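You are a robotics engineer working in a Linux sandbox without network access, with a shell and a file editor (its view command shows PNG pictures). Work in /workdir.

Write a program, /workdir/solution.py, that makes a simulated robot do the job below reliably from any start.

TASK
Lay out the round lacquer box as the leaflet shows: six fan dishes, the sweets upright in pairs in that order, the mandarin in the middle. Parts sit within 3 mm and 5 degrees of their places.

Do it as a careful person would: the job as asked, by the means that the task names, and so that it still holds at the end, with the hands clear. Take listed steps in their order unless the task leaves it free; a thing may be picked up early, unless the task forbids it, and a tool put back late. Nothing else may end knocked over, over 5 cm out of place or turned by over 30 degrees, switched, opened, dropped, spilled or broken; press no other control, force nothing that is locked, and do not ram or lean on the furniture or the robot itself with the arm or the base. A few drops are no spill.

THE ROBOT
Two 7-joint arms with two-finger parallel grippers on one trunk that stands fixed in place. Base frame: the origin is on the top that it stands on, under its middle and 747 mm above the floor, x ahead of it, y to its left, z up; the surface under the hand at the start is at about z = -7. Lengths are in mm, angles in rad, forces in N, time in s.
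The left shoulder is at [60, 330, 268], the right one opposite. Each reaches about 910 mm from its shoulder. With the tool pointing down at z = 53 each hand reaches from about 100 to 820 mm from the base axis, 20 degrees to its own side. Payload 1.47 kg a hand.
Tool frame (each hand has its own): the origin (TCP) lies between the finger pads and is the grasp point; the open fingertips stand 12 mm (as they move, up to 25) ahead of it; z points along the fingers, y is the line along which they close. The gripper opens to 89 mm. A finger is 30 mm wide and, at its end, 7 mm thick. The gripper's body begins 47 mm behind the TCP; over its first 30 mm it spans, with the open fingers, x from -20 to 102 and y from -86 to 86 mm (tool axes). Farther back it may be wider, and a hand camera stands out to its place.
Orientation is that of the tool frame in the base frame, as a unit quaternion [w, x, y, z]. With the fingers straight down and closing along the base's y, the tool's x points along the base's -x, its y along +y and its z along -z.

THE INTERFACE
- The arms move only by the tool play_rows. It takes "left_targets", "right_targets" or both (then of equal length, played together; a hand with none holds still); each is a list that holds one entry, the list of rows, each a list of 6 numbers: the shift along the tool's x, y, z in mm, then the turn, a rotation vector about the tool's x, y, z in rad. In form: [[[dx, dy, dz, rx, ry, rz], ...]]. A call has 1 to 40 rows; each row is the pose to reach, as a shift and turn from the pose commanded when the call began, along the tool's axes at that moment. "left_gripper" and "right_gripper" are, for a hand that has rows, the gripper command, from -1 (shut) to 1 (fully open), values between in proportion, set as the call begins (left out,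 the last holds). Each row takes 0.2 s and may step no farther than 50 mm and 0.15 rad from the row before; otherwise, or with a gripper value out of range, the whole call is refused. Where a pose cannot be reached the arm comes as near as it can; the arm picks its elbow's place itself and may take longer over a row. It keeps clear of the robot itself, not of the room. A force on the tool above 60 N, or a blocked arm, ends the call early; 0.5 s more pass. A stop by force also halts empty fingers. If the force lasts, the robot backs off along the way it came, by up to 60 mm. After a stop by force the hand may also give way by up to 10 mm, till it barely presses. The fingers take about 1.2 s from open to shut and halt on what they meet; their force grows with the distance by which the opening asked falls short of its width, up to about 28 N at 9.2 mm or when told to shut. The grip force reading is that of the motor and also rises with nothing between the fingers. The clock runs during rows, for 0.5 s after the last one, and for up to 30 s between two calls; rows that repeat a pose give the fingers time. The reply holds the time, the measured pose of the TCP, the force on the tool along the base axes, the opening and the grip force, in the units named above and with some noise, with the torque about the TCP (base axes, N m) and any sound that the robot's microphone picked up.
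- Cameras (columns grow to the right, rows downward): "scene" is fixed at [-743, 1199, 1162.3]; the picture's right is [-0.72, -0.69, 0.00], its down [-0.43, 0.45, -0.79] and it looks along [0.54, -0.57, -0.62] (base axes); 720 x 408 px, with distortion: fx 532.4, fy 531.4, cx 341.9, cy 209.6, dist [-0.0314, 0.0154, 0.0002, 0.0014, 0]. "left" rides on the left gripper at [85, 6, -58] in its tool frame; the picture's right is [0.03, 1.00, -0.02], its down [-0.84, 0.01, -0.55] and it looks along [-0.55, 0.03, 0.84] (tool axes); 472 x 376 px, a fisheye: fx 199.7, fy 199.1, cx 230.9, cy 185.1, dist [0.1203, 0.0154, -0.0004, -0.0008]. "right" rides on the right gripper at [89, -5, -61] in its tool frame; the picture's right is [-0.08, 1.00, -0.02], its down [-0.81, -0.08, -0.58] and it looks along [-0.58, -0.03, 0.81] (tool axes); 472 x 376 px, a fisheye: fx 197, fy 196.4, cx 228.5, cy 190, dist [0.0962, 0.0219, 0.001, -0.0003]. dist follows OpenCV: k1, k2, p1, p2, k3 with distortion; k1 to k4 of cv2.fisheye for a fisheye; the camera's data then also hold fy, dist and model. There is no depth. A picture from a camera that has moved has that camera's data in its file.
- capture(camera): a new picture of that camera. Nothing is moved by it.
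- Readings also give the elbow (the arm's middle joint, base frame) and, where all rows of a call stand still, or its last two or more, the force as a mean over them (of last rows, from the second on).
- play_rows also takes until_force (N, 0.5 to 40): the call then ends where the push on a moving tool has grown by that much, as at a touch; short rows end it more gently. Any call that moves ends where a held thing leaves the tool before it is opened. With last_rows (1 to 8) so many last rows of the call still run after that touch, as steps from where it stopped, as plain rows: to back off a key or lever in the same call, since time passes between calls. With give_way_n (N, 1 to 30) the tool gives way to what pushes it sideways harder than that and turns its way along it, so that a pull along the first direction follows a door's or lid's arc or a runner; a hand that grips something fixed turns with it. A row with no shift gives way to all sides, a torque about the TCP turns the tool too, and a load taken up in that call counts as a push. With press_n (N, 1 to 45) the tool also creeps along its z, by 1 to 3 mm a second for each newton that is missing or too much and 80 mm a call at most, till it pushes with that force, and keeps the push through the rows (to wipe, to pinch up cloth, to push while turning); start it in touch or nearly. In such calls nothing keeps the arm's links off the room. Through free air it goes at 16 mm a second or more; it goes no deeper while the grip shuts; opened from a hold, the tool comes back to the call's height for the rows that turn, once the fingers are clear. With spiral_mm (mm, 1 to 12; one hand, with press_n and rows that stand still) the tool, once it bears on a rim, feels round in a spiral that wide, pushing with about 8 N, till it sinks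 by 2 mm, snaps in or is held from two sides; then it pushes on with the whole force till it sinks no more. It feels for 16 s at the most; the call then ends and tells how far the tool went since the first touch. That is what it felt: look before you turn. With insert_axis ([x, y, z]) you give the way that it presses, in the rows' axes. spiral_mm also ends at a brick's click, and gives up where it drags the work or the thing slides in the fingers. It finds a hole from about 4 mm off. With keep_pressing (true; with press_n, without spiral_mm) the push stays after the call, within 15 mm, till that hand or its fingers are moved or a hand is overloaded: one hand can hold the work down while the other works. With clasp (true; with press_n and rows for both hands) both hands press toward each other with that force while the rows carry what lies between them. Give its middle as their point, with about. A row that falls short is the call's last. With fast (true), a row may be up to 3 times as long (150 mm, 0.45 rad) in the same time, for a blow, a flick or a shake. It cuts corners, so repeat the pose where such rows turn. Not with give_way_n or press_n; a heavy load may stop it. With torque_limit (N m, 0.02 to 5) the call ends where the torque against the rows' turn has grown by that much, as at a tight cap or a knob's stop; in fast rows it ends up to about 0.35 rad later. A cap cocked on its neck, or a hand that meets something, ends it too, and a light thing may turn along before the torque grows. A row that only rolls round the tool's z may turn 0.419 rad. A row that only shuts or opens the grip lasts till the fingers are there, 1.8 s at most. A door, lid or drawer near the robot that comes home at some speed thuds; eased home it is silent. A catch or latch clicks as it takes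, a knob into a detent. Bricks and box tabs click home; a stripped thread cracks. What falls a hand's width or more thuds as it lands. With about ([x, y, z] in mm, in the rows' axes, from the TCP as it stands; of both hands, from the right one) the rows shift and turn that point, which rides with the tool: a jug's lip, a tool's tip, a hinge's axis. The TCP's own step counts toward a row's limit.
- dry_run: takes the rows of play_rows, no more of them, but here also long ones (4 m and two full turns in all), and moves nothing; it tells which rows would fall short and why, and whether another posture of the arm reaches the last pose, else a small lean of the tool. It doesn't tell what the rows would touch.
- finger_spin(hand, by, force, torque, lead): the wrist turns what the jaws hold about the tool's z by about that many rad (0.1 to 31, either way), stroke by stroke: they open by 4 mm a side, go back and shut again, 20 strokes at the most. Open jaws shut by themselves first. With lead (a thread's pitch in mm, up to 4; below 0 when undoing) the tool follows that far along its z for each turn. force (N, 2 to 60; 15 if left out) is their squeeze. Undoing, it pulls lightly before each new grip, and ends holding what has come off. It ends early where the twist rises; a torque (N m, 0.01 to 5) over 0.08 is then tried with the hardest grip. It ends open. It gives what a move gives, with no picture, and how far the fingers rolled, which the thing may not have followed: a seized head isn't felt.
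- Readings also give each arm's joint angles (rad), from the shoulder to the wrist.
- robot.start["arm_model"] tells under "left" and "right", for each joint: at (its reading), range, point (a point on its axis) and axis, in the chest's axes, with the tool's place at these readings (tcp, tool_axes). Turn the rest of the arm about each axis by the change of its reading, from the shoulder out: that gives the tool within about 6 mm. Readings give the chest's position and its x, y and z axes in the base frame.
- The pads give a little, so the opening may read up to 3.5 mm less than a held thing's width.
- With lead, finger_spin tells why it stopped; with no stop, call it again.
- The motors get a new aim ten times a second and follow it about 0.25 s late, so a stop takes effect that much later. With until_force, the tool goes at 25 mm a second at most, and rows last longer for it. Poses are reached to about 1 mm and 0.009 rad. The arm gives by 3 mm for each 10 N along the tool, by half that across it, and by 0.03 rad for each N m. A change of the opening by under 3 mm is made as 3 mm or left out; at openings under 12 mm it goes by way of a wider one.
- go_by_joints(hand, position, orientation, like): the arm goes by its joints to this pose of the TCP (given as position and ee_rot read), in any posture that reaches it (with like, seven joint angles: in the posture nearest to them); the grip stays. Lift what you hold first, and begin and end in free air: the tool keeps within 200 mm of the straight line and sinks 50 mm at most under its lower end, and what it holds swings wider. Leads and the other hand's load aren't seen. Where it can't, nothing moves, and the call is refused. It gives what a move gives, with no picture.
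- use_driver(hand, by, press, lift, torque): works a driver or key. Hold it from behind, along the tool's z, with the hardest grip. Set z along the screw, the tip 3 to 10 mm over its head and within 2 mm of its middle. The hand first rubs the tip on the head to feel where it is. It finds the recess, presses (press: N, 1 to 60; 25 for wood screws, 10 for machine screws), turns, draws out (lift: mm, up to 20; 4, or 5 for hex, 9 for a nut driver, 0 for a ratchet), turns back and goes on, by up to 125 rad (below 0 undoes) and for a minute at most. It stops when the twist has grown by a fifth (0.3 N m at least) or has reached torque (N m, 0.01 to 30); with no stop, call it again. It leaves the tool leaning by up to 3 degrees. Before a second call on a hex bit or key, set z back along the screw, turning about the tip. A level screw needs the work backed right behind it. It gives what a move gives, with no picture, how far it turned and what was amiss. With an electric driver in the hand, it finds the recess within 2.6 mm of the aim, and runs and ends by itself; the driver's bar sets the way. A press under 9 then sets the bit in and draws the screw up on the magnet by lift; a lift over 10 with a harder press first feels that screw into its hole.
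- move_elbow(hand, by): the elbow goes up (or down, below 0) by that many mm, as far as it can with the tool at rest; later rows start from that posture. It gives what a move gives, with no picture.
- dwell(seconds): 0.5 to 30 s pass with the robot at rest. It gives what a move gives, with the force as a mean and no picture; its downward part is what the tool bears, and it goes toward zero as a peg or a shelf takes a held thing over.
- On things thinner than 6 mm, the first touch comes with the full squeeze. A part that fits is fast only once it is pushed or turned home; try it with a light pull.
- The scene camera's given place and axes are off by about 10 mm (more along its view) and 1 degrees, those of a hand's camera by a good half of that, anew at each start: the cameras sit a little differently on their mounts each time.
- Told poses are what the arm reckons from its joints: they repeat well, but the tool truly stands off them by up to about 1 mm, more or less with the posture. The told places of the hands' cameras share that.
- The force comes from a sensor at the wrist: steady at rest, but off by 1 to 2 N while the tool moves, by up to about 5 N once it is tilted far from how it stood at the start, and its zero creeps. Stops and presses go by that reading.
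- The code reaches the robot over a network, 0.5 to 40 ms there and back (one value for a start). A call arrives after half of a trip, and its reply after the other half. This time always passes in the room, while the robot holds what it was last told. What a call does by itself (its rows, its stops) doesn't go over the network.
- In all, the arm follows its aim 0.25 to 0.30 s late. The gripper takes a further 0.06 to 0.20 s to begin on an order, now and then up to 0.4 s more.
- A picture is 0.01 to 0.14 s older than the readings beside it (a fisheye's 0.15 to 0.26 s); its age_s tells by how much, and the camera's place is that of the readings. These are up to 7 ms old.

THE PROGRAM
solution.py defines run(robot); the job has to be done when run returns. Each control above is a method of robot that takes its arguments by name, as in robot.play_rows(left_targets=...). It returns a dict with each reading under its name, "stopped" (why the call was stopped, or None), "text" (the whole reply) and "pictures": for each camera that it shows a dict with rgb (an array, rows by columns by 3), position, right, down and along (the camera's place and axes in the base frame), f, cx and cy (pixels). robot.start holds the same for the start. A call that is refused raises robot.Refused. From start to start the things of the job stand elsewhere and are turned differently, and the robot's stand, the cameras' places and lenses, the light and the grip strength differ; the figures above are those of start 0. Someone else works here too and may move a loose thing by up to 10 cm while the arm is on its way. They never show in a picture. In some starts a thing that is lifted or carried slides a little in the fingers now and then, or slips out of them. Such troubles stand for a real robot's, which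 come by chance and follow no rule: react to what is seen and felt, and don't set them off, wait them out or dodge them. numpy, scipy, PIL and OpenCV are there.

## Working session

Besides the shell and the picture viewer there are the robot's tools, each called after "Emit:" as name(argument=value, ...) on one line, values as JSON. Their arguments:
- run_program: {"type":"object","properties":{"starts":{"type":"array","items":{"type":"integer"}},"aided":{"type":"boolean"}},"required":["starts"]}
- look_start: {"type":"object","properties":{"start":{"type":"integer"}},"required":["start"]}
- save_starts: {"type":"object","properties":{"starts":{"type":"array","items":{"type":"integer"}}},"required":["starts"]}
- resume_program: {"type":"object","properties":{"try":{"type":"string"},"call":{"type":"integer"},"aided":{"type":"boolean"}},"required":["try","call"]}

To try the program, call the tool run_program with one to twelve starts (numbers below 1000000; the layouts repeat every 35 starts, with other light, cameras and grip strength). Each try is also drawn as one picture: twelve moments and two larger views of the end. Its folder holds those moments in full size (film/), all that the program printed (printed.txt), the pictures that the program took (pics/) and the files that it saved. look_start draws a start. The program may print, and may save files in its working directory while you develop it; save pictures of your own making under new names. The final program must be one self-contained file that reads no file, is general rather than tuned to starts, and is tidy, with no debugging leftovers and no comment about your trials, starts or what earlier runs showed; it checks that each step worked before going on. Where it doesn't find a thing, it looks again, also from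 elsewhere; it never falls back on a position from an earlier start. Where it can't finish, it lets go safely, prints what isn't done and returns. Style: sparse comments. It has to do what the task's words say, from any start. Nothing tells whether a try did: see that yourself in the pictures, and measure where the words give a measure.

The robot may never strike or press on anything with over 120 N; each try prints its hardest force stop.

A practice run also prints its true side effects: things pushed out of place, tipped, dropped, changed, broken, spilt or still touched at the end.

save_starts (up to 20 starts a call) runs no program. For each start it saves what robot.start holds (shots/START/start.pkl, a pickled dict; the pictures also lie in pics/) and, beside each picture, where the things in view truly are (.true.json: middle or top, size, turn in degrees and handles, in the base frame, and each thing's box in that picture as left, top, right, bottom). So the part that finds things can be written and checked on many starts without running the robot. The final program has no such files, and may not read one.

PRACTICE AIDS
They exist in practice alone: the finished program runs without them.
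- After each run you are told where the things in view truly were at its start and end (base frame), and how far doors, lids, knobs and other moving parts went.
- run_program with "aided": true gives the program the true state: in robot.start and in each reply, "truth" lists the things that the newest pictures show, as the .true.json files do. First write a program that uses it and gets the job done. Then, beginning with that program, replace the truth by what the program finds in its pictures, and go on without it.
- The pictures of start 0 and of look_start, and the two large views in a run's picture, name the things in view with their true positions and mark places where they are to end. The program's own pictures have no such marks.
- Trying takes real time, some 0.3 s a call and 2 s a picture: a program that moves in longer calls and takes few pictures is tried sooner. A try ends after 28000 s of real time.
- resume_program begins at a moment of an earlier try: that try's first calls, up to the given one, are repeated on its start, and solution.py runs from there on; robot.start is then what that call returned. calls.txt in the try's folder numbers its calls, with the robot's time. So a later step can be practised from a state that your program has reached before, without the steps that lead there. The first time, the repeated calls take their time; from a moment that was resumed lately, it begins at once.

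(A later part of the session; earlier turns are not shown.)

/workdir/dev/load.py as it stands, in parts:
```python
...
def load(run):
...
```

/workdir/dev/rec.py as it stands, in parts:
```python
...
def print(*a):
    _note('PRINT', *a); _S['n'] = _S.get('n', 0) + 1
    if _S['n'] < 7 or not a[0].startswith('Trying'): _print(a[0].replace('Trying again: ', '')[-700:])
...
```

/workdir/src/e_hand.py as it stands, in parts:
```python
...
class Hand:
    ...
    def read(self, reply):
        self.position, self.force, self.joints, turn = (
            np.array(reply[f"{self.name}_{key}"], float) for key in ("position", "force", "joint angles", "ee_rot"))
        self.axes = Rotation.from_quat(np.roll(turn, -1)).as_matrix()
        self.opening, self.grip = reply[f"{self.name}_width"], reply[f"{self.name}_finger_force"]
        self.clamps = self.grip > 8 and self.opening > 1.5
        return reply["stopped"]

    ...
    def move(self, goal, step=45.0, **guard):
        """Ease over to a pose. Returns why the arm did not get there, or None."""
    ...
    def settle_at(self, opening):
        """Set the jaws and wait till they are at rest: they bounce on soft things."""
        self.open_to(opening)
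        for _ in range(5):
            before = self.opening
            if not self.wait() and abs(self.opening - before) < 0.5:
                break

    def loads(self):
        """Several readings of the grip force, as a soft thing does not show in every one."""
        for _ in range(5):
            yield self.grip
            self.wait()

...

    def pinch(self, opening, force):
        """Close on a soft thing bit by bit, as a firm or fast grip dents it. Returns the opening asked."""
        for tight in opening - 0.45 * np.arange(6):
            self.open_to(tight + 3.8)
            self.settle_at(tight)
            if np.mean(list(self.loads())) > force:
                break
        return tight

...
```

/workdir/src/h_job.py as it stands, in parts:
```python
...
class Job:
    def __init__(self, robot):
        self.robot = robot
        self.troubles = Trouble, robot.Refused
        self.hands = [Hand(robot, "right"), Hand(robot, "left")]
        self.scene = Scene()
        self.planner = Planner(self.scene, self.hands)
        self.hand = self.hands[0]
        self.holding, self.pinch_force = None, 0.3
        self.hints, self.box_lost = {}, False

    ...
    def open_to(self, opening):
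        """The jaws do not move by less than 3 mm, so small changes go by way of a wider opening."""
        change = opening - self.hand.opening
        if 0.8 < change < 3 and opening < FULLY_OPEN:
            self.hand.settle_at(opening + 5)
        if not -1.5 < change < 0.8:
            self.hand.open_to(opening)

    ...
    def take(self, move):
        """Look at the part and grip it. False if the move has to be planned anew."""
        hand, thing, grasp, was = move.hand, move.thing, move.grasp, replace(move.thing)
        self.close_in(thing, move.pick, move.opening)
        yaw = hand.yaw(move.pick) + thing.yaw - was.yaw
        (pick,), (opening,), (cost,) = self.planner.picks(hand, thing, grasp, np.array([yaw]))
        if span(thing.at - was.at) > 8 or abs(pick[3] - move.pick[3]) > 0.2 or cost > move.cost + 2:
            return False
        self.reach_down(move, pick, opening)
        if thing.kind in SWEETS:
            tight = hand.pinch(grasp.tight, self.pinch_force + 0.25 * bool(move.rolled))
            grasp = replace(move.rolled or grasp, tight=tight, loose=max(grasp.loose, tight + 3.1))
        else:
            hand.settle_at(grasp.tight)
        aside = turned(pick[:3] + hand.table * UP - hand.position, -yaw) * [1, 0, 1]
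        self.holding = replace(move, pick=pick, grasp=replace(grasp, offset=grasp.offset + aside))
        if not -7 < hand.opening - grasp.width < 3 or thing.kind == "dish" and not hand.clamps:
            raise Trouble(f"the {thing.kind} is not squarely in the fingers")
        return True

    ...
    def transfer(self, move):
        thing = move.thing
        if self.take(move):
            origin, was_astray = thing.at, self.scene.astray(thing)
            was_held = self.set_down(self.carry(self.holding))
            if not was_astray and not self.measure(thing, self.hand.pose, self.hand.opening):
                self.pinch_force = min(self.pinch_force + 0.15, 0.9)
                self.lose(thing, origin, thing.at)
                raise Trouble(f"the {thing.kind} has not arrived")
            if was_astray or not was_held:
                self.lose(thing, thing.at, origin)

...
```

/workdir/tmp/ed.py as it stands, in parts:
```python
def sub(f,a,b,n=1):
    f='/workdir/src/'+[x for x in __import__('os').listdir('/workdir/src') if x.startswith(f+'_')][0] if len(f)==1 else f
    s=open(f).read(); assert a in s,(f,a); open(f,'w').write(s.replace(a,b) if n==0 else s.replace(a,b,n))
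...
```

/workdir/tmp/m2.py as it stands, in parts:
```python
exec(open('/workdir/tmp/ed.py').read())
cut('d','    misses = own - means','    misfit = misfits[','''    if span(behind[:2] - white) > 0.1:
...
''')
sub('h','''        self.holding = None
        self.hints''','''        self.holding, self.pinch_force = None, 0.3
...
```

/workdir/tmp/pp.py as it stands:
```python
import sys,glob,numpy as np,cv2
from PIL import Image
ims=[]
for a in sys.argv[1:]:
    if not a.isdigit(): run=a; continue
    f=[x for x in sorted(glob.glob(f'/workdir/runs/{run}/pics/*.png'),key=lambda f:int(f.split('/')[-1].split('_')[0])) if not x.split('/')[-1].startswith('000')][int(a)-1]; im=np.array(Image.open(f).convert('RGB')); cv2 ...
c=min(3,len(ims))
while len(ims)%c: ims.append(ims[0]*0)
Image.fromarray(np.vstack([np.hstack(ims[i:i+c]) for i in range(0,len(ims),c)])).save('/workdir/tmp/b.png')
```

```bash
cd /workdir && grep -n -i "rose\|PINCH" runs/039_start50/notes.txt | cut -c1-170 | head -60; cat tmp/u2.py
```

```text
117:349/p54  PINCH 0.45 [0.5, 0.3, 0.4, 0.7, 0.5, 0.1]
145:395/p59  PINCH 0.00 [0.8, 0.4, 0.2, 0.9, 0.1, 0.0]
173:431/p64  track rose  True 1.00 0.76 0.41 E[ 0.1 -0.1  0.4]
177:441/p64  PINCH 0.00 [0.0, 0.2, 0.4, 0.7, 0.4, 0.3]
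207:490/p69  PINCH 0.00 [0.2, 0.6, 1.0, 0.2, 0.0, 0.1]
268:575/p80  track rose  True 1.00 1.47 0.38 E[-0.1 -0.7  0.4]
272:586/p80  PINCH 0.00 [0.3, 0.4, 0.9, 0.3, 0.7, 0.4]
300:620/p85  track rose  True 1.00 1.25 0.36 E[-0.2  0.   0.4]
304:630/p85  PINCH 0.00 [0.6, 0.8, 0.8, 0.5, 1.3, 0.7]
331:663/p89 PLAN rose  right 2.98 [ 247.1 -575.5   38.6    2.2    0.7] (3, 1) [ 217.5 -323.7   45.7    0.5    0.7] [ -7.9   0.  -34.7] 41.81
332:667/p90  track rose  True 1.00 1.01 0.43 E[0.3 0.1 0.4]
335:677/p90  PINCH 0.00 [0.2, 1.0, 0.6, 0.4, 1.0, 0.3]
344:696/p92  track rose  False 0.54   
348:699/p93  track rose  False 0.46   
349:699/p93  MISS rose  (3, 1) False [-2.6 -0.4] 
350:699/p93 PRINT Trying again: the rose coconut ball has not arrived
352:707/p95  track rose  True 1.00 0.32 0.35 E[-0.2 -0.5  0.4]
353:707/p95 GUESS rose  [ 245.3 -582.9    3.9] ['[ 313.3 -509.3    0. ]1.00', '[ 200.  -483.4   11.1]0.50', '[ 158.9 -431.2   11.1]0.78', '[ 274.  -439.5   11.1]0.62']
355:723/p100 CONFIRM rose  True [ 312.4 -511.     4.4] None lean85 s0.75 2.86 true (89, array([-0.4, -2. , -1.3]))
356:724/p100 ROLL rose  right 1.32 [ 308.3 -526.2   33.1    5.1    1.1] None [ 344.  -602.9   31.5    5.5   -0.5] [-15.8   0.  -28.8] 35.81
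359:730/p101  track rose  True 0.94   E[0.4 2.  8.8] TILT89
364:757/p101  PINCH 0.90 [0.9, 0.8, 0.1, 1.2, 0.8, 0.6]
370:776/p103  track rose  True 1.00 0.42 0.37 E[-0.3 -0.7  0.4]
372:776/p103 GUESS rose  [ 344.1 -620.     3.9] ['[ 343.2 -621.3    3.9]1.00', '[ 511.3 -632.     0. ]1.00', '[ 282.  -492.3   11.1]0.88', '[ 398.1 -736.5    3.9]0.65']
375:793/p108 CONFIRM rose  True [ 343.4 -621.1    3.9] None lean0 s0.79 0.85 true (0, array([-0.4,  0.1,  2.2]))
376:794/p108 PLAN rose  right 3.83 [ 343.4 -617.    39.1    2.4    0.5] (3, 1) [ 213.8 -325.3   46.3    0.7    0.5] [ -4.    0.  -35.2] 41.81
377:800/p109  track rose  True 1.00 0.54 0.41 E[-0.1 -0.2  0.4]
382:826/p109  PINCH 0.90 [0.9, 0.5, 0.3, 0.5, 0.1, 0.1]
391:841/p111  track rose  True 0.92 2.07 0.30 E[-0.3 -0.2  0.4]
392:841/p111  MISS rose  (3, 1) True [-2.4  0.3] E[-0.3 -0.2  0.4]
393:842/p111 PUSH rose  right 1.68 [ 210.4 -324.7   57.1    0.4    0.5] (3, 1) [ 208.6 -320.7   57.1    0.4    0.5] [ -1.7  -4.  -46.2] 31.36
398:848/p112  track rose  True 0.85 2.20 0.29 E[-0.8 -0.6  0.6]
399:848/p112  MISS rose  (3, 1) True [-2.3  0.5] E[-0.8 -0.6  0.6]
404:857/p113  track rose  True 0.85 1.43 0.31 E[-0.   0.3  0.3]
405:857/p113  MISS rose  (3, 1) True [0.1 0.8] E[-0.   0.3  0.3]
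406:858/p113 PLAN rose  right 4.81 [ 273.7 -657.6   38.6    5.7    0.7] (3, -1) [ 251.  -318.    45.6    6.     0.7] [ -7.9   0.  -34.7] 41.81
407:863/p114  track rose  True 1.00 0.48 0.42 E[-0.1 -0.8  0.4]
413:897/p114  PINCH 1.35 [0.7, 0.4, 0.2, 0.5, 0.6, 0.0]
423:912/p116  track rose  True 0.94 1.55 0.30 E[-0.8  0.6  0.8]
424:912/p116  track rose  True 0.75 1.61 0.33 E[ 0.9  0.9 -0.2]
425:912/p116  MISS rose  (3, -1) True [-1.9  0.3] E[ 0.9  0.9 -0.2]
426:916/p116 PUSH rose  left 0.89 [ 244.5 -285.5   40.9    4.4    0. ] (3, -1) [ 244.7 -281.5   40.9    4.4    0. ] [  0.   32.7 -29.6] 88.70
431:922/p117  track rose  True 1.00 0.68 0.33 E[-1.8  0.8 -0. ]
432:922/p117  track rose  True 0.83 0.73 0.34 E[ 0.2  0.6 -1. ]
433:922/p117  MISS rose  (3, -1) True [-2.2  0. ] E[ 0.2  0.6 -1. ]
439:932/p118  track rose  True 1.00 0.65 0.32 E[-1.7  1.  -0.1]
440:932/p118  track rose  True 0.81 0.46 0.34 E[-0.   1.  -1.1]
441:932/p118  MISS rose  (3, -1) True [ 0.9 -1.1] E[-0.   1.  -1.1]
464:983/p124  PINCH 0.00 [0.2, 0.5, 0.8, 0.7, 0.9, 0.6]
493:1033/p129  PINCH 0.00 [0.5, 0.5, 0.8, 0.8, 0.9, 0.8]
503:1048/p131  track rose  True 0.97 1.19 0.39 E[-1.1  0.3  1.1]
511:1053/p132  track rose  True 0.94 2.17 0.36 E[-0.2  0.1  0.8]
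519:1063/p133  track rose  True 0.94 2.00 0.33 E[-0.1  0.4  0.5]
526:1078/p134  PINCH 0.00 [0.6, 0.2, 0.6, 0.9, 0.2, 0.2]
557:1131/p139  PINCH 0.45 [0.8, 0.2, 0.5, 0.5, 1.0, 0.5]
696:1277/p166  track rose  True 0.71 1.96 0.37 E[-0.7  0.3  0.9]
703:1280/p167  track rose  True 0.94 1.43 0.29 E[-0.6  0.4  0.9]
704:1280/p167  track rose  True 0.74 1.41 0.35 E[0.2 0.5 0.9]
705:1280/p167  MISS rose  (3, -1) True [ 0.7 -0.6] E[0.2 0.5 0.9]
709:1283/p168  track rose  True 0.82 1.33 0.32 E[-0.1  0.9  0.9]
import sys,pickle,numpy as np
L=pickle.load(open(f'runs/{sys.argv[1]}/log.pkl','rb'))
for i in range(int(sys.argv[2]),int(sys.argv[3])):
    n,k,r=L[i]
    if n!='play_rows': continue
    h='left' if 'left_targets' in k else 'right'; g=k.get(h+'_gripper')
    print(i,len(k[h+'_targets'][0]),'' if g is None else f'cmd{(g+1)*44.35:.1f}',r[h+'_width'],r[h+'_finger_force'],r[h+'_force'],r[h+'_position'],r['clock'],(r['stopped'] or '')[:60],'SOUND '+r['text'].split('sound')[1][:50] if 'sound' in r['text'] else '')
```

```bash
cd /workdir && W=170 ./nt 039_start50 663 700; python tmp/u2.py 039_start50 666 698
```

```text
663/p89 PLAN rose right 2.98 [247.1 -575.5 38.6 2.2 0.7] (3, 1) [217.5 -323.7 45.7 0.5 0.7] [-7.9 0. -34.7] 41.81
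667/p90 track rose True 1.00 1.01 0.43 E[0.3 0.1 0.4]
669/p90 lower 0.09 [-0.2 0.1 -0.5] None
672/p90 grip 26.21 26.30 0.20
677/p90 PINCH 0.00 [0.2, 1.0, 0.6, 0.4, 1.0, 0.3]
680/p91 box True 0.94 E[-0.5 -0.3 0.3] -0.4deg
681/p91 held False
682/p91 lower 0.05 [0.2 0. -0.5] None
683/p91 lower 0.25 [0.4 0.2 0.1] None
691/p91 grip 29.31 29.20 0.10
696/p92 box True 0.97 E[-0.6 0.2 0.4] -0.2deg
696/p92 track dish True 0.98 E[0.1 0.6 -0.1] -0.2deg
696/p92 track dish True 1.00 E[-0.3 -0.2 -0.1] 0.5deg
696/p92 track rose False 0.54 
699/p93 box True 0.96 E[-0.6 0.2 0.5] -0.2deg
699/p93 track dish True 0.97 E[0. 0.6 -0.1] -0.3deg
699/p93 track dish True 0.96 E[-0.2 -0.1 -0.1] 0.4deg
699/p93 track rose False 0.46 
699/p93 MISS rose (3, 1) False [-2.6 -0.4] 
699/p93 PRINT Trying again: the rose coconut ball has not arrived
666 2 cmd41.8 42.5 0.1 [0.1, 0.4, -0.2] [259.7, -511.9, 77.8] 1093.1  
668 6  42.5 0.0 [0.0, 0.0, -0.5] [247.5, -575.5, 66.3] 1094.9  
669 21  42.5 0.1 [-0.2, 0.1, -0.5] [247.1, -575.4, 31.2] 1099.7  
670 2 cmd30.0 30.2 0.1 [-0.3, -0.1, -0.4] [247.1, -575.4, 31.2] 1101.0  
671 2 cmd26.2 26.3 0.5 [-0.1, -0.1, 0.1] [247.2, -575.4, 31.3] 1102.2  
672 2  26.3 0.2 [-0.2, -0.2, 0.0] [247.2, -575.4, 31.2] 1103.1  
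673 2  26.3 1.0 [-0.2, -0.2, 0.1] [247.2, -575.4, 31.2] 1104.1  
674 2  26.3 0.6 [-0.2, 0.0, 0.0] [247.2, -575.4, 31.2] 1105.0  
675 2  26.3 0.4 [-0.1, -0.1, -0.1] [247.2, -575.4, 31.2] 1106.0  
676 2  26.3 1.0 [-0.2, 0.0, 0.1] [247.2, -575.4, 31.2] 1107.0  
677 2  26.3 0.3 [-0.2, -0.1, 0.1] [247.2, -575.4, 31.2] 1107.9  
678 5  26.3 0.4 [-0.2, -0.1, -0.5] [247.5, -575.3, 70.7] 1109.5  
679 15  26.3 0.1 [0.3, 0.0, -0.6] [216.8, -323.6, 70.2] 1113.0  
681 4  26.3 0.0 [0.1, 0.0, -0.6] [217.1, -323.6, 70.2] 1114.4  
682 9  25.9 0.0 [0.2, 0.0, -0.5] [217.1, -323.7, 54.2] 1116.8  
683 19  26.3 0.1 [0.4, 0.2, 0.1] [217.5, -323.9, 36.4] 1121.1  
684 4  26.3 0.0 [0.3, 0.0, -0.6] [217.3, -323.9, 37.5] 1122.5  
685 2  26.3 0.0 [0.2, 0.1, -0.5] [217.3, -323.9, 37.5] 1123.4  
686 2  26.3 0.2 [0.2, -0.1, -0.6] [217.3, -323.9, 37.5] 1124.4  
687 2  26.3 0.0 [0.3, 0.0, -0.6] [217.3, -323.9, 37.5] 1125.3  
688 2  26.3 0.0 [0.2, 0.0, -0.6] [217.3, -323.9, 37.5] 1126.3  
689 2  26.3 0.0 [0.2, 0.0, -0.5] [217.3, -323.9, 37.5] 1127.2  
690 2 cmd29.3 29.2 0.0 [0.1, -0.1, -0.6] [217.3, -323.9, 37.4] 1128.2  
691 2  29.2 0.1 [0.2, -0.1, -0.5] [217.3, -323.9, 37.4] 1129.2  
692 7  29.2 0.1 [0.1, 0.0, -0.6] [217.5, -324.1, 51.7] 1131.1  
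693 5  29.2 0.0 [0.2, 0.0, -0.8] [217.3, -323.6, 97.3] 1132.7  
695 6  29.2 0.0 [0.0, 0.1, -0.2] [271.0, -286.3, 78.3] 1134.4  
```

```bash
cd /workdir && grep -n "has not arrived" runs/039_start64/notes.txt; grep -n "PLAN almond\|PLAN almon" runs/039_start64/notes.txt | cut -c1-170
```

```text
390:733/p95 PRINT Trying again: the almond cookie has not arrived
369:696/p91 PLAN almon right 2.98 [ 373.9 -628.6   38.3    2.5    0.2] (4, -1) [ 261.  -402.7   47.     1.     0.2] [  3.9   0.  -34.3] 44.77
411:817/p110 PLAN almon right 3.86 [ 367.7 -704.6   38.6    0.8    0.3] (4, -1) [ 265.9 -399.8   46.7    0.9    0.3] [ -0.    0.  -34.6] 44.77
442:863/p115 PLAN almon right 3.82 [ 349.2 -746.4   37.4    2.1    0.7] (4, 1) [ 244.6 -416.7   46.5    1.4    0.7] [ -7.8   0.  -33.4] 44.77
```

```bash
cd /workdir && python tmp/u2.py 039_start50 731 775 | cut -c1-110 | awk '{printf "%s | ", $0; if (NR%1==0) printf "\n"}' | sed 's/\[[^]]*\] \[/[/' ; echo; python tmp/u2.py 039_start50 801 840 | sed 's/\[[^]]*\] \[[^]]*\]//' | tr '\n' ';'; echo; python tmp/u2.py 039_start50 864 912 | sed 's/\[[^]]*\] \[[^]]*\]//' | tr '\n' ';'
```

```text
731 9  36.4 0.1 [307.8, -526.5, 60.5] 1184.1   | 
732 21  36.4 0.1 [308.7, -525.9, 25.1] 1188.9   | 
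733 2 cmd30.0 30.2 0.0 [308.7, -525.9, 26.2] 1190.0   | 
734 2 cmd26.2 23.8 0.1 [308.8, -526.1, 25.9] 1191.7   | 
735 2  26.3 0.0 [308.8, -526.2, 26.0] 1192.2 stopped in row 1 (right hand): the held thing le | 
736 2  26.6 0.8 [308.8, -526.2, 26.0] 1193.2   | 
737 2  26.6 0.4 [308.8, -526.2, 26.0] 1194.1   | 
738 2  26.6 0.1 [308.8, -526.2, 26.0] 1195.0   | 
739 2  26.6 0.0 [308.8, -526.2, 26.0] 1196.0   | 
740 2  26.6 0.4 [308.8, -526.2, 26.0] 1197.0   | 
741 2  26.6 0.3 [308.8, -526.2, 26.0] 1197.9   | 
742 2 cmd29.6 29.5 0.1 [308.8, -526.2, 26.0] 1198.8   | 
743 2 cmd25.8 25.9 0.4 [308.9, -526.2, 26.1] 1199.8   | 
744 2  25.9 0.3 [308.8, -526.2, 26.0] 1200.8   | 
745 2  25.9 0.6 [308.8, -526.2, 26.0] 1201.7   | 
746 2  25.9 0.5 [308.8, -526.2, 26.0] 1202.7   | 
747 2  25.9 0.7 [308.8, -526.2, 26.0] 1203.6   | 
748 2  25.9 0.6 [308.8, -526.2, 26.0] 1204.6   | 
749 2  25.9 0.9 [308.8, -526.2, 26.0] 1205.5   | 
750 2 cmd29.1 28.8 0.1 [308.8, -526.2, 26.0] 1206.5   | 
751 2 cmd25.3 25.2 0.9 [308.9, -526.2, 26.1] 1208.0   | 
752 2  25.2 0.9 [308.9, -526.2, 26.1] 1208.9   | 
753 2  25.2 0.8 [308.9, -526.2, 26.1] 1209.9   | 
754 2  25.2 0.1 [308.9, -526.2, 26.1] 1210.8   | 
755 2  25.2 1.2 [308.9, -526.2, 26.1] 1211.8   | 
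756 2  25.2 0.8 [308.9, -526.2, 26.1] 1212.7   | 
757 2  25.2 0.6 [308.8, -526.2, 26.1] 1213.7   | 
758 5  25.2 1.0 [308.4, -526.4, 80.2] 1215.2   | 
759 15  25.2 0.5 [344.1, -602.8, 79.5] 1218.8   | 
760 16  25.2 0.8 [344.1, -603.2, 41.0] 1222.5   | 
761 19  25.2 0.7 [344.3, -602.7, 25.2] 1226.4 stopped in row 17 (right hand): the held thing  | 
762 6  25.2 1.1 [344.3, -602.7, 25.2] 1227.6 stopped in row 4 (right hand): the force on the  | 
763 4  25.2 0.4 [344.3, -602.6, 26.0] 1229.0   | 
764 2 cmd36.8 37.1 0.1 [344.3, -602.6, 26.0] 1230.3   | 
765 2  37.1 0.0 [344.3, -602.6, 26.0] 1231.3   | 
766 7  37.1 0.0 [344.6, -602.8, 40.5] 1233.2   | 
767 5  37.1 0.1 [343.8, -602.3, 86.7] 1234.8   | 
768 16  37.1 0.0 [375.1, -157.7, 322.1] 1238.5   | 
771 15  37.1 0.0 [283.7, -578.3, 138.6] 1243.5   | 
772 2 cmd88.7 88.9 0.0 [283.7, -578.2, 138.5] 1245.2   | 

801 5  42.1 0.0  1288.8  ;802 21  42.1 0.1  1293.6  ;803 2 cmd30.0 29.9 0.0  1294.7  ;804 2 cmd26.2 26.3 0.3  1295.7  ;805 2  26.3 0.9  1296.6  ;806 2  26.3 0.0  1297.6  ;807 2  26.3 0.5  1298.5  ;808 2  26.3 0.0  1299.5  ;809 2  26.3 0.3  1300.4  ;810 2  26.3 0.3  1301.4  ;811 2 cmd29.6 29.2 0.0  1302.3  ;812 2 cmd25.8 26.3 0.2  1303.3  ;813 2  26.3 0.1  1304.2  ;814 2  26.3 0.0  1305.2  ;815 2  26.3 0.1  1306.1  ;816 2  26.3 0.0  1307.1  ;817 2  26.3 0.0  1308.0  ;818 2  26.3 0.0  1309.0  ;819 2 cmd29.1 29.2 0.1  1310.0  ;820 2 cmd25.3 25.6 0.2  1310.9  ;821 2  25.6 0.9  1311.8  ;822 2  25.6 0.5  1312.8  ;823 2  25.6 0.3  1313.8  ;824 2  25.6 0.5  1314.7  ;825 2  25.6 0.1  1315.7  ;826 2  25.6 0.1  1316.6  ;827 5  25.6 0.1  1318.2  ;828 17  25.6 0.7  1322.1  ;830 4  25.6 0.7  1323.5  ;831 9  25.6 0.2  1325.9  ;832 19  25.6 0.2  1330.1 stopped in row 19 (right hand): the force on the tool change ;833 5  25.6 1.4  1331.4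 stopped in row 4 (right hand): the force on the tool changed ;834 4  25.6 0.6  1332.7  ;835 2 cmd29.1 29.2 0.1  1333.7  ;836 2  29.2 0.0  1334.6  ;837 7  29.5 0.0  1336.6  ;838 5  29.5 0.1  1338.1  ;
864 6  41.8 0.1  1373.0  ;865 21  41.0 0.1  1377.7  ;866 2 cmd30.0 30.2 0.1  1379.1  ;867 2 cmd26.2 26.3 0.0  1380.9 stopped in row 2 (right hand): the held thing left the tool; ;868 2  25.9 0.1  1381.9  ;869 2  25.9 0.1  1382.8  ;870 2  25.9 0.1  1383.8  ;871 2  25.9 0.4  1384.7  ;872 2  25.9 0.9  1385.7  ;873 2  25.9 0.7  1386.6  ;874 2 cmd29.6 29.9 0.1  1387.6  ;875 2 cmd25.8 25.9 0.1  1389.2 stopped in row 2 (right hand): the held thing left the tool; ;876 2  25.6 0.1  1390.2  ;877 2  25.6 0.4  1391.1  ;878 2  25.6 0.3  1392.1  ;879 2  25.6 0.5  1393.0  ;880 2  25.6 0.1  1394.0  ;881 2  25.6 0.4  1394.9  ;882 2 cmd29.1 29.5 0.1  1395.9  ;883 2 cmd25.3 25.2 0.5  1397.8 stopped in row 2 (right hand): the held thing left the tool; ;884 2  25.2 0.5  1398.7  ;885 2  25.2 0.5  1399.7  ;886 2  25.2 0.4  1400.6  ;887 2  25.2 0.2  1401.6  ;888 2  25.2 0.3  1402.5  ;889 2  25.2 0.4  1403.5  ;890 2 cmd28.7 29.2 0.1  1404.4  ;891 2 cmd24.9 24.5 0.1  1406.3 stopped in row 2 (right hand): the held thing left the tool; ;892 2  24.8 0.7  1407.2  ;893 2  24.8 0.4  1408.2  ;894 2  24.8 0.2  1409.2  ;895 2  24.8 0.5  1410.1  ;896 2  24.8 0.6  1411.1  ;897 2  24.8 0.0  1412.0  ;898 5  24.8 0.2  1413.6  ;899 19  24.8 0.5  1417.9  ;901 4  24.8 0.4  1419.3  ;902 9  24.8 0.4  1421.7  ;903 18  24.8 0.0  1425.8  ;904 4  24.8 0.0  1427.2  ;905 2  24.8 0.4  1428.2  ;906 2 cmd29.1 29.5 0.1  1429.3  ;907 2  29.5 0.2  1430.3  ;908 7  29.5 0.0  1432.2  ;909 5  29.5 0.0  1433.8  ;911 8  29.5 0.1  1436.0  ;
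```

```bash
cd /workdir && for d in runs/039_*; do echo -n "$d: "; grep PINCH $d/notes.txt | awk '{printf "%s ", $3}'; echo; done; W=150 ./nt 039_start64 696 740; python tmp/u2.py 039_start64 702 726 | sed 's/\[[^]]*\] \[[^]]*\]//' | tr '\n' ';'; cat tmp/u3.py
```

```text
runs/039_start34: 0.00 0.45 0.45 0.00 0.00 0.45 0.00 0.00 0.00 0.00 0.00 0.45 
runs/039_start41: 0.00 0.00 0.00 0.90 0.00 0.45 0.00 0.00 0.00 0.00 0.00 0.00 
runs/039_start49: 0.00 0.00 0.00 0.45 0.45 0.00 0.00 0.00 0.00 0.00 0.00 0.00 
runs/039_start50: 0.45 0.00 0.00 0.00 0.00 0.00 0.00 0.90 0.90 1.35 0.00 0.00 0.00 0.45 
runs/039_start52: 0.00 0.00 0.00 0.00 0.00 0.00 0.00 0.00 0.00 0.00 0.00 0.00 
runs/039_start53: 0.00 0.00 0.00 0.00 0.00 0.00 0.00 0.00 0.00 0.00 1.35 0.00 
runs/039_start55: 0.00 0.00 0.00 0.00 0.00 0.00 0.00 0.00 0.00 0.00 0.00 0.00 
runs/039_start56: 0.00 0.00 0.90 0.00 0.00 0.00 0.00 0.00 0.00 0.00 0.00 0.00 
runs/039_start59: 0.00 0.00 0.00 0.00 0.00 0.45 0.00 0.00 0.00 0.00 0.00 0.00 
runs/039_start62: 0.00 0.00 0.00 0.00 0.45 0.00 0.00 0.00 0.00 0.00 0.45 0.00 
runs/039_start64: 0.00 0.00 0.00 0.00 0.00 0.00 0.00 0.00 0.00 0.45 0.00 0.00 0.00 0.00 
runs/039_start66: 0.00 0.00 0.00 0.00 0.00 0.00 0.45 0.00 0.00 0.00 0.00 0.00 
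696/p91 PLAN almon right 2.98 [373.9 -628.6 38.3 2.5 0.2] (4, -1) [261. -402.7 47. 1. 0.2] [3.9 0. -34.3] 44.77
700/p92 track almon True 0.83 1.38 0.19 
702/p92 lower 0.19 [1.9 0.1 1.3] None
705/p92 grip 29.17 30.00 2.70
710/p92 PINCH 0.00 [2.7, 2.3, 2.9, 3.2, 2.7, 3.4]
713/p93 box True 0.90 E[0.9 0.1 0.2] 0.6deg
714/p93 held False
715/p93 lower 0.25 [1.6 0.2 1.4] None
717/p93 lower 1.25 [1.6 0.2 1.2] stop4
725/p93 grip 32.27 31.90 0.00
730/p94 box True 0.96 E[1.3 0.1 -1.] 0.5deg
730/p94 track dish True 1.00 E[-0.1 0.5 -1.3] -0.1deg
730/p94 track dish True 1.00 E[0.1 -0.3 -1.3] 0.1deg
730/p94 track rose True 1.00 1.02 0.40 E[1.1 1.3 -0.5]
730/p94 track almon False 0.44 
733/p95 box True 0.95 E[1.1 -0.1 -0.5] 0.5deg
733/p95 track dish True 0.98 E[-0.3 0.4 -0.9] 0.3deg
733/p95 track dish True 0.98 E[-0.2 -0.7 -0.9] 0.2deg
733/p95 track rose True 0.89 1.29 0.40 E[0.8 1.2 -0.]
733/p95 track almon False 0.46 
733/p95 MISS almon (4, -1) False [-3.2 1.] 
733/p95 PRINT Trying again: the almond cookie has not arrived
702 21  44.5 0.1  1136.5  ;703 2 cmd33.0 32.7 1.0  1137.8  ;704 2 cmd29.2 30.0 3.0  1138.7  ;705 2  30.0 2.7  1139.6  ;706 2  30.0 2.3  1140.6  ;707 2  30.0 2.9  1141.5  ;708 2  30.0 3.2  1142.4  ;709 2  30.0 2.7  1143.4  ;710 2  30.0 3.4  1144.3  ;711 5  28.9 0.1  1145.8  ;712 13  28.9 0.1  1149.0  ;714 4  28.9 0.0  1150.4  ;715 9  28.9 0.0  1152.7  ;716 19  28.9 0.0  1157.1 stopped in row 19 (right hand): the force on the tool change ;717 5  28.9 0.1  1158.4 stopped in row 4 (right hand): the force on the tool changed ;718 4  28.9 0.1  1159.7  ;719 2  28.9 0.1  1160.7  ;720 2  28.9 0.0  1161.6  ;721 2  28.9 0.1  1162.5  ;722 2  28.9 0.0  1163.5  ;723 2  28.9 0.1  1164.4  ;724 2 cmd32.3 31.9 0.0  1165.3  ;725 2  31.9 0.0  1166.2  ;import sys,pickle,re,numpy as np,glob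,os,collections
rows=[]
for run in sorted(glob.glob('runs/0[23]*')):
    if int(run[5:8])<24 or not os.path.exists(run+'/notes.txt'): continue
    L=pickle.load(open(f'{run}/log.pkl','rb')); N=[l for l in open(f'{run}/notes.txt').read().splitlines() if re.match(r'\d+/p',l)]
    P=[(int(re.match(r'\d+',l)[0]),l.split()[2],l.split()[3],l.split()[1]) for l in N if re.search(' (PLAN|PUSH|ROLL|TURN) ',l)]+[(len(L),'','','')]
    for (a,kind,h,w),(b,*_) in zip(P,P[1:]):
        if kind in('dish','manda') or w!='PLAN': continue
        G=[g for g in (int(re.match(r'\d+',l)[0]) for l in N if ' grip ' in l) if a<g<b]
        if len(G)<2: continue
        c=max(i for i in range(a,G[0]+1) if h+'_gripper' in L[i][1]); cmd=(L[c][1][h+'_gripper']+1)*44.35
        e=min(i for i in range(c+1,G[1]+1) if h+'_gripper' in L[i][1])
        seq=[(L[i][2][h+'_width'],L[i][2][h+'_finger_force'],'left the tool' in (L[i][2].get('stopped') or ''),i<=G[0]) for i in range(c,e) if L[i][0]=='play_rows']
        msg=[l.split('PRINT')[1][14:70] for l in N if 'PRINT' in l and a<int(re.match(r'\d+',l)[0])<=b]
        rows.append((run[5:],c,kind,cmd,L[c-1][2].get(h+'_width'),seq,msg))
pickle.dump(rows,open('tmp/grips.pkl','wb'))
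print(len(rows),collections.Counter(r[2] for r in rows))
for r in rows:
    run,c,kind,cmd,w0,seq,msg=r
    if any(abs(s[0]-cmd)>1.2 or s[1]>4 or s[2] for s in seq) or any('arrived' in m for m in msg):
        print(run[:3]+run[9:],c,kind[:3],f'{w0-cmd:.0f}',' '.join(f"{s[0]-cmd:.1f}/{s[1]:.0f}"+'!'*s[2]+','*s[3] if abs(s[0]-cmd)>0.6 or s[1]>2 or s[2] else '.' for s in seq),[m[-14:] for m in msg[:1]])
```

```bash
cd /workdir && python tmp/pp.py 039_start64 92 93 96 97; W=200 ./nt 039_start64 733 820 | grep -v "track\|lower" | head -30; grep -n "almon\|taro" runs/039_start64/notes.txt | head -12 | cut -c1-200
```

```text
733/p95 box True 0.95 E[1.1 -0.1 -0.5] 0.5deg
733/p95 MISS almon (4, -1) False [-3.2 1.] 
733/p95 PRINT Trying again: the almond cookie has not arrived
741/p97 GUESS almon [372.6 -624.7 4.] ['[370.4 -622.6 4.]0.81', '[370.3 -538.2 11.5]0.46', '[205. -612.7 0.]0.60', '[517.8 -721.9 0.]0.51']
756/p102 CONFIRM almon True [369.5 -622.9 4.2] None lean1 s0.55 1.25 true None
757/p102 ROLL almon right 1.50 [361.5 -622.9 39.8 0.8 0.] None [368. -696. 39.6 5.6 0.] [8. 0. -35.6] 44.77
768/p103 grip 29.17 29.30 0.70
778/p103 grip 28.72 29.30 1.50
783/p103 PINCH 0.45 [1.5, 1.9, 0.7, 1.0, 1.9, 1.1]
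786/p103 held False
792/p103 grip 39.77 39.90 0.00
801/p105 GUESS almon [367.8 -704.1 4.] ['[367.3 -705. 4.]0.97', '[333.5 -827.1 4.]0.38', '[289.9 -824.8 4.]0.28', '[474.3 -667.7 -0.]0.34']
816/p110 CONFIRM almon True [367.7 -704.6 4.] None lean0 s0.67 1.18 true None
817/p110 PLAN almon right 3.86 [367.7 -704.6 38.6 0.8 0.3] (4, -1) [265.9 -399.8 46.7 0.9 0.3] [-0. 0. -34.6] 44.77
148:378/p57  track almon True 0.88 0.36 0.14 E[ 0.5 -0.5  0. ]
244:518/p72  track taro  True 1.00 0.63 0.75 
277:566/p77  track taro  True 1.00 4.01 0.71 
278:566/p77  track almon True 1.00 0.33 0.25 E[-0.1 -0.3  0. ]
369:696/p91 PLAN almon right 2.98 [ 373.9 -628.6   38.3    2.5    0.2] (4, -1) [ 261.  -402.7   47.     1.     0.2] [  3.9   0.  -34.3] 44.77
370:700/p92  track almon True 0.83 1.38 0.19 
383:730/p94  track almon False 0.44   
388:733/p95  track almon False 0.46   
389:733/p95  MISS almon (4, -1) False [-3.2  1. ] 
390:733/p95 PRINT Trying again: the almond cookie has not arrived
395:741/p97 GUESS almon [ 372.6 -624.7    4. ] ['[ 370.4 -622.6    4. ]0.81', '[ 370.3 -538.2   11.5]0.46', '[ 205.  -612.7    0. ]0.60', '[ 517.8 -721.9    0. ]0.51']
396:756/p102 CONFIRM almon True [ 369.5 -622.9    4.2] None lean1 s0.55 1.25 true None
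```

View /workdir/tmp/b.png

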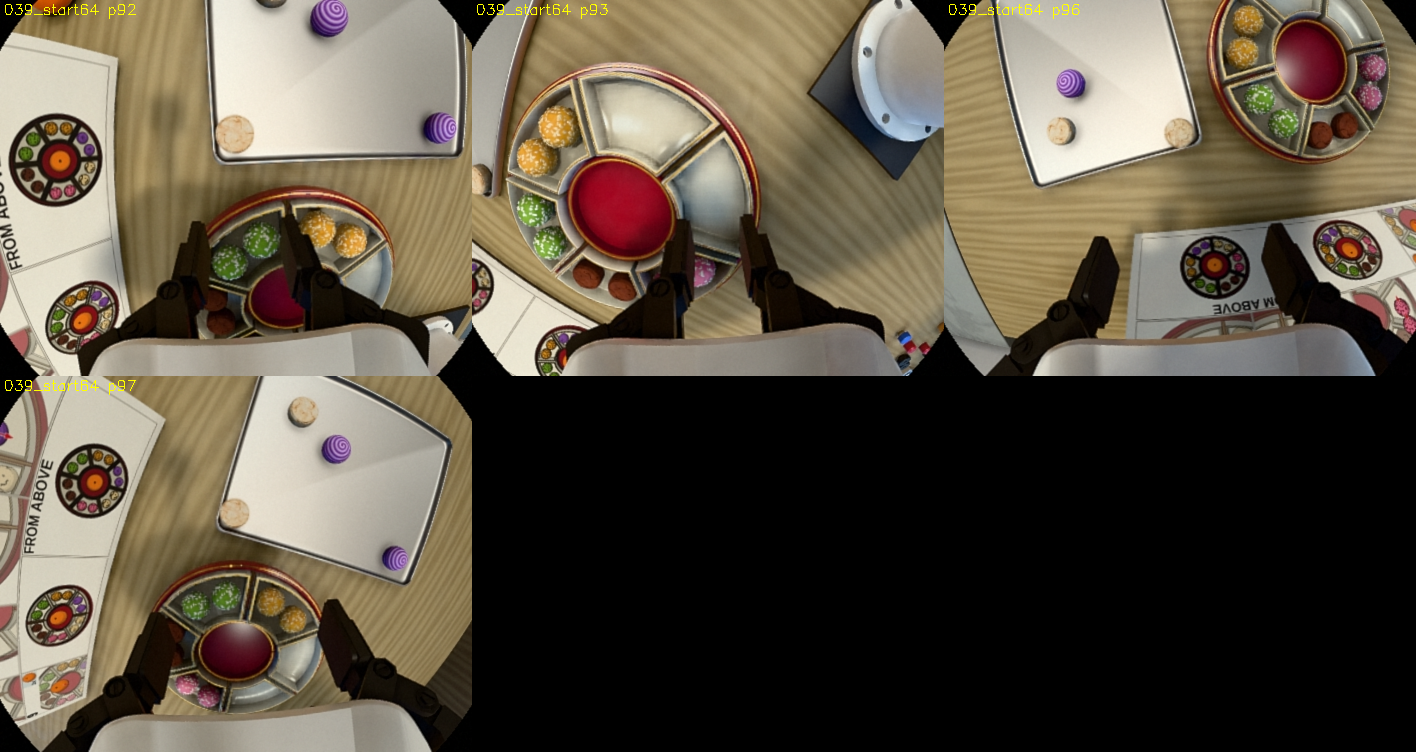

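```bash
cd /workdir && cat > tmp/u15.py <<'E'
import sys,pickle,re,glob,numpy as np
for run in sorted(glob.glob(f'runs/{sys.argv[1]}_*')):
    L=pickle.load(open(f'{run}/log.pkl','rb'))
    for l in open(f'{run}/notes.txt'):
        if ' PLAN ' in l or ' ROLL ' in l: kind=l.split()[2]
        if 'PINCH' in l:
            n=int(re.match(r'\d+',l)[0]); d=float(l.split()[2]); steps=round(d/0.45)+1
            h='left' if 'left_targets' in L[n][1] else 'right'
            cs=[i for i in range(n+1) if h+'_gripper' in L[i][1]][-2*steps:]
            out=[]
            for a,b in zip(cs[1::2],cs[2::2]+[n+1]):
                cmd=(L[a][1][h+'_gripper']+1)*44.35
                out.append(f"{L[b-1][2][h+'_width']-cmd:+.1f}:{np.mean([L[i][2][h+'_finger_force'] for i in range(a+1,b-1)]):.2f}"+'!'*any('left the' in (L[i][2]['stopped'] or '') for i in range(a,b)))
            e=min(i for i in range(n+1,len(L)) if h+'_gripper' in L[i][1])
            carry=np.mean([L[i][2][h+'_finger_force'] for i in range(n+1,e) if L[i][0]=='play_rows'])
            if d>0 or '!' in ''.join(out) or carry<0.25: print(run[9:],n,kind,' '.join(out),f'carry {carry:.2f}')
E
python tmp/u15.py 039
```

```text
start34 375 sesam +0.2:0.28 +0.7:0.52! carry 0.44
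start34 442 green +0.2:0.27! -0.0:0.42 carry 0.32
start34 473 green +0.2:0.44! carry 0.31
start34 584 cocoa +0.6:0.26 +0.1:0.66 carry 0.41
start34 674 rose -0.2:0.48! carry 0.65
start34 857 taro +0.2:0.18 -0.0:0.58 carry 0.24
start41 307 sesam +0.4:0.37! carry 0.52
start41 343 sesam +0.4:0.40! carry 0.40
start41 457 green -0.4:0.02! +0.0:0.04 -0.2:0.46 carry 0.47
start41 556 cocoa +0.8:0.04 +0.4:0.84 carry 1.01
start41 601 rose +0.4:0.38 carry 0.23
start41 826 taro +0.8:0.46! carry 0.31
start49 486 green +0.2:0.68! carry 0.56
start49 538 green +0.2:0.28 +0.2:0.54 carry 0.70
start49 589 cocoa +0.6:0.06 +0.3:0.96 carry 0.89
start50 349 sesam +0.4:0.28! +0.1:0.48 carry 0.37
start50 586 cocoa +0.0:0.50! carry 0.49
start50 677 rose +0.1:0.64 carry 0.07
start50 757 rose +0.4:0.28! +0.1:0.54 -0.1:0.76 carry 0.75
start50 826 rose +0.1:0.34 +0.5:0.04 +0.3:0.46 carry 0.56
start50 897 rose -0.3:0.32! -0.2:0.28! -0.1:0.38! -0.1:0.48! carry 0.27
start50 1131 taro -0.3:0.27! +0.1:0.57! carry 0.30
start52 641 rose +0.7:0.73! carry 0.97
start53 525 cocoa +0.5:0.40! carry 0.36
start53 572 rose +0.8:0.33! carry 0.34
start53 778 taro +0.3:0.26! -0.1:0.24 +0.4:0.16 +0.0:0.48 carry 0.66
start55 753 taro +0.8:2.62! carry 2.33
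start56 256 sesam +0.4:0.85! carry 0.66
start56 368 green +0.1:0.14! +0.8:0.24 +0.5:0.66 carry 0.66
start56 669 almon +0.1:0.60! carry 0.54
start56 802 taro +0.4:0.52! carry 0.41
start59 751 cocoa +0.1:0.08 +0.2:1.14 carry 0.94
start59 798 rose +0.6:0.32! carry 0.49
start59 1030 taro +0.6:0.49! carry 0.46
start59 1088 taro +0.6:0.53! carry 0.57
start62 343 sesam +0.4:0.72! carry 0.63
start62 374 sesam +0.4:0.82! carry 1.14
start62 432 green +1.0:0.82! carry 0.76
start62 531 cocoa +0.5:0.20 +0.6:1.10 carry 0.87
start62 622 rose +0.4:0.90! carry 1.09
start62 669 rose +0.4:0.52! carry 0.71
start62 859 taro +1.0:0.28 +0.4:0.72 carry 0.90
start64 389 sesam +0.8:1.03! carry 0.93
start64 621 rose +0.8:0.45! carry 0.64
start64 664 rose +0.4:0.90! carry 0.77
start64 710 almon +0.8:2.76 carry 0.06
start64 783 almon +0.1:0.70 +0.6:1.20! carry 1.06
start64 833 almon +0.4:1.28! carry 1.20
start64 934 taro +0.8:0.96! carry 0.69
start66 299 sesam +0.5:0.33! carry 0.43
start66 375 green +0.1:0.75! carry 0.84
start66 422 green +0.5:0.34! carry 0.44
start66 570 rose +0.5:0.30 +0.6:0.64 carry 0.77
```

```bash
cd /workdir && python - <<'E'
exec(open('tmp/ed.py').read())
sub('e','''    def pinch(self, opening, force):
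        """Close on a soft thing bit by bit, as a firm or fast grip dents it. Returns the opening asked."""
        for tight in opening - 0.45 * np.arange(6):
            self.open_to(tight + 3.8)
            self.settle_at(tight)
            if np.mean(list(self.loads())) > force:
                break
''','''    def pinch(self, opening):
        """Close on a soft thing bit by bit till it is felt, as a firm or fast grip dents it. Returns the opening asked."""
        for tight, enough in zip(opening - 0.45 * np.arange(5), (0.25, 0.2, 0.15, 0.15, 0.15)):
            self.open_to(tight + 3.8)
            self.settle_at(tight)
            if np.mean(list(self.loads())) > enough:
                break
''')
sub('h','self.holding, self.pinch_force = None, 0.3','self.holding = None')
sub('h','hand.pinch(grasp.tight, self.pinch_force + 0.25 * bool(move.rolled))','hand.pinch(grasp.tight - 0.4 * bool(move.rolled))')
sub('h','''                self.pinch_force = min(self.pinch_force + 0.15, 0.9)
''','')
E
grep -n "pinch" dev/rec.py src/*.py; sed -n '/^def fit_round/,$p' src/c_fit.py
```

```text
dev/rec.py:55:_wrap(Hand, 'pinch', lambda r, h, o, f: _note(' PINCH', float(o - r), [x[2][h.name + '_finger_force'] for x in _REC.log[-6:]]))
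src/e_hand.py:184:    def pinch(self, opening):
src/h_job.py:263:            tight = hand.pinch(grasp.tight - 0.4 * bool(move.rolled))
def fit_round(views, thing, past=(), reaches=(5, 3, 2.5), spread=(8, 8, 0.02)):
    shapes = {view: silhouette(thing, view) for view in views}

    def outline(values, view):
        points, normals, tangents = shapes[view]
        return values[:3] + points + values[3] * normals, normals, tangents

    values, share = fit_outline(views, outline, trace_edge, np.r_[thing.at, 0], np.r_[spread, 0.3], reaches, past)
    return replace(thing, at=values[:3]), share


def all_axes(step):
    return np.array([np.sin(lean) * unit(turn) + np.cos(lean) * UP for lean in np.linspace(0.01, np.pi, round(np.pi / step) + 1)
                     for turn in np.linspace(0, 2 * np.pi, 1 + round(2 * np.pi * np.sin(lean) / step), endpoint=False)])


def fit_fallen(views, thing, past, axes):
    """A round thing at any height, with that one of the axes which suits its outlines best."""
    scale, middle, shape = thing.scale, thing.middle, thing.shape
    rings, edges, seen, found = [], [], [], []
    for view in views:
        ring = CIRCLE @ leaning(normalised(view.position - middle)).T
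        shift, in_view, distinct = trace_edge(view, middle + scale * (shape.radius - 2.5) * ring, ring, 6.5)
        edge = (scale * (shape.radius - 2.5) + shift[:, None]) * ring
        for marks, mark in zip((rings, edges, seen, found), (ring, edge, in_view & view.sees(middle + edge, past), distinct)):
            marks.append(mark[::2])
    rings, used = np.array(rings), np.array(seen) & found
    beyond = edges @ np.swapaxes(rings, 1, 2) - scale * shape.reach(np.moveaxis(rings @ axes.T, 2, 0))[:, :, None]
    slopes, firmness = np.pad(rings, ((0, 0), (0, 0), (0, 1)), constant_values=1), np.diag([0.1, 0.1, 0.1, 20])
    changes = np.zeros((len(axes), 4, 1))
    for width in (3, 1.5, 0.8, 0.8):
        gaps = beyond - np.swapaxes(slopes @ changes[:, None], 2, 3)
        misses, slope = gaps.max(3)[:, used, None], slopes[np.arange(len(views))[:, None], gaps.argmax(3)][:, used]
        agree = 1 / (1 + (misses / width) ** 2)
        weighted = np.swapaxes(slope * agree ** 2, 1, 2)
        changes += np.linalg.solve(weighted @ slope + firmness, weighted @ misses - firmness @ changes)
    shares = agree.sum((1, 2)) / max(np.sum(seen), 60)
    return replace(thing, at=thing.at + changes[shares.argmax(), :3, 0], up=axes[shares.argmax()]), shares.max()


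def roughness(view, cookie, face):
    """How much the brightness varies over one face of a cookie, in percent."""
    grid = lattice(np.arange(-12, 12.1, 0.5), np.arange(-12, 12.1, 0.5), [COOKIE.waist])[:, :, 0]
    level = np.log(view.sample(view.rgb, cookie.middle + cookie.scale * grid @ leaning(face).T).sum(2) + 10)
    disc = span(grid) < 11
    fine, coarse = (blur(level * disc, sigma)[disc] / blur(disc, sigma)[disc] for sigma in (1.4, 6))
    return 100 * np.std(fine - coarse)


def bare_side(views, ball, axes):
    """The axis for which a ball's flat underside is the least speckled, and its share of the usual specks."""
    disc = np.concatenate([radius * CIRCLE[::step] for radius, step in ((2.5, 12), (5.5, 6), (8.5, 4))]) - BALL.waist * UP
    discs = ball.middle + ball.scale * np.array([disc @ leaning(axis).T for axis in axes])
    total = weight = 0.03
    for view in views:
        specks = (view.sample(view.chroma - view.plain_chroma, discs) @ [0, 1, 2]).mean(1) + 1e-6
        facing = excess(-axes @ normalised(view.position - ball.middle) - 0.3)
        total, weight = total + facing * specks / np.percentile(specks[facing > 0], 75), weight + facing
    return axes[np.argmin(total / weight)], np.min(total / weight)


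def lie_of_ball(views, ball, past, rise):
    """A tipped ball stands higher than an upright one, and if it is tipped far it shows its bare underside."""
    axes = all_axes(0.18)
    axis, specks = bare_side(views, ball, axes)
    if (rise if rise < 9 else 1.3) < 6 * specks - 1.3:
        axes = UP[None]
    elif specks < 0.42 and axis[2] < 0.2:
        axes = axes[axes @ axis > 0.95]
    else:
        axes = axes[np.abs(axes[:, 2]) < 0.7]
    return fit_fallen(views, ball, past, axes)[0]


def lie_of_cookie(views, cookie, past, floor):
    """A cookie lies flat on the floor if that suits its outlines; its top is the rougher face."""
    flat, share = fit_round(views, replace(cookie, at=np.r_[cookie.at[:2], floor], up=UP), past)
    cookie = flat if share > 0.65 else cookie

    def rough(face):
        facing = [normalised(view.position - cookie.middle) @ face for view in views]
        return roughness(views[np.argmax(facing)], cookie, face) if max(facing) > 0.35 else ROUGHNESS[cookie.kind]

    return replace(cookie, up=max(cookie.up, -cookie.up, key=rough))


def lie_of_round(views, guesses, past):
    thing, share = best_fit(fit_fallen(views, guess, past, all_axes(0.6)) for guess in guesses)
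    for _ in range(2):
        thing, share = fit_fallen(views, thing, past, UP[None] if thing.shape is MANDARIN else all_axes(0.22))
    return thing, share


def lie_of_dish(views, guesses):
    dish, share = best_fit(fit_dish(views, guess, reaches=(9, 6, 4, 2.5), fallen=True) for guess in guesses)
    return replace(dish, up=UP) if span(dish.up) < 0.05 else dish, share
```

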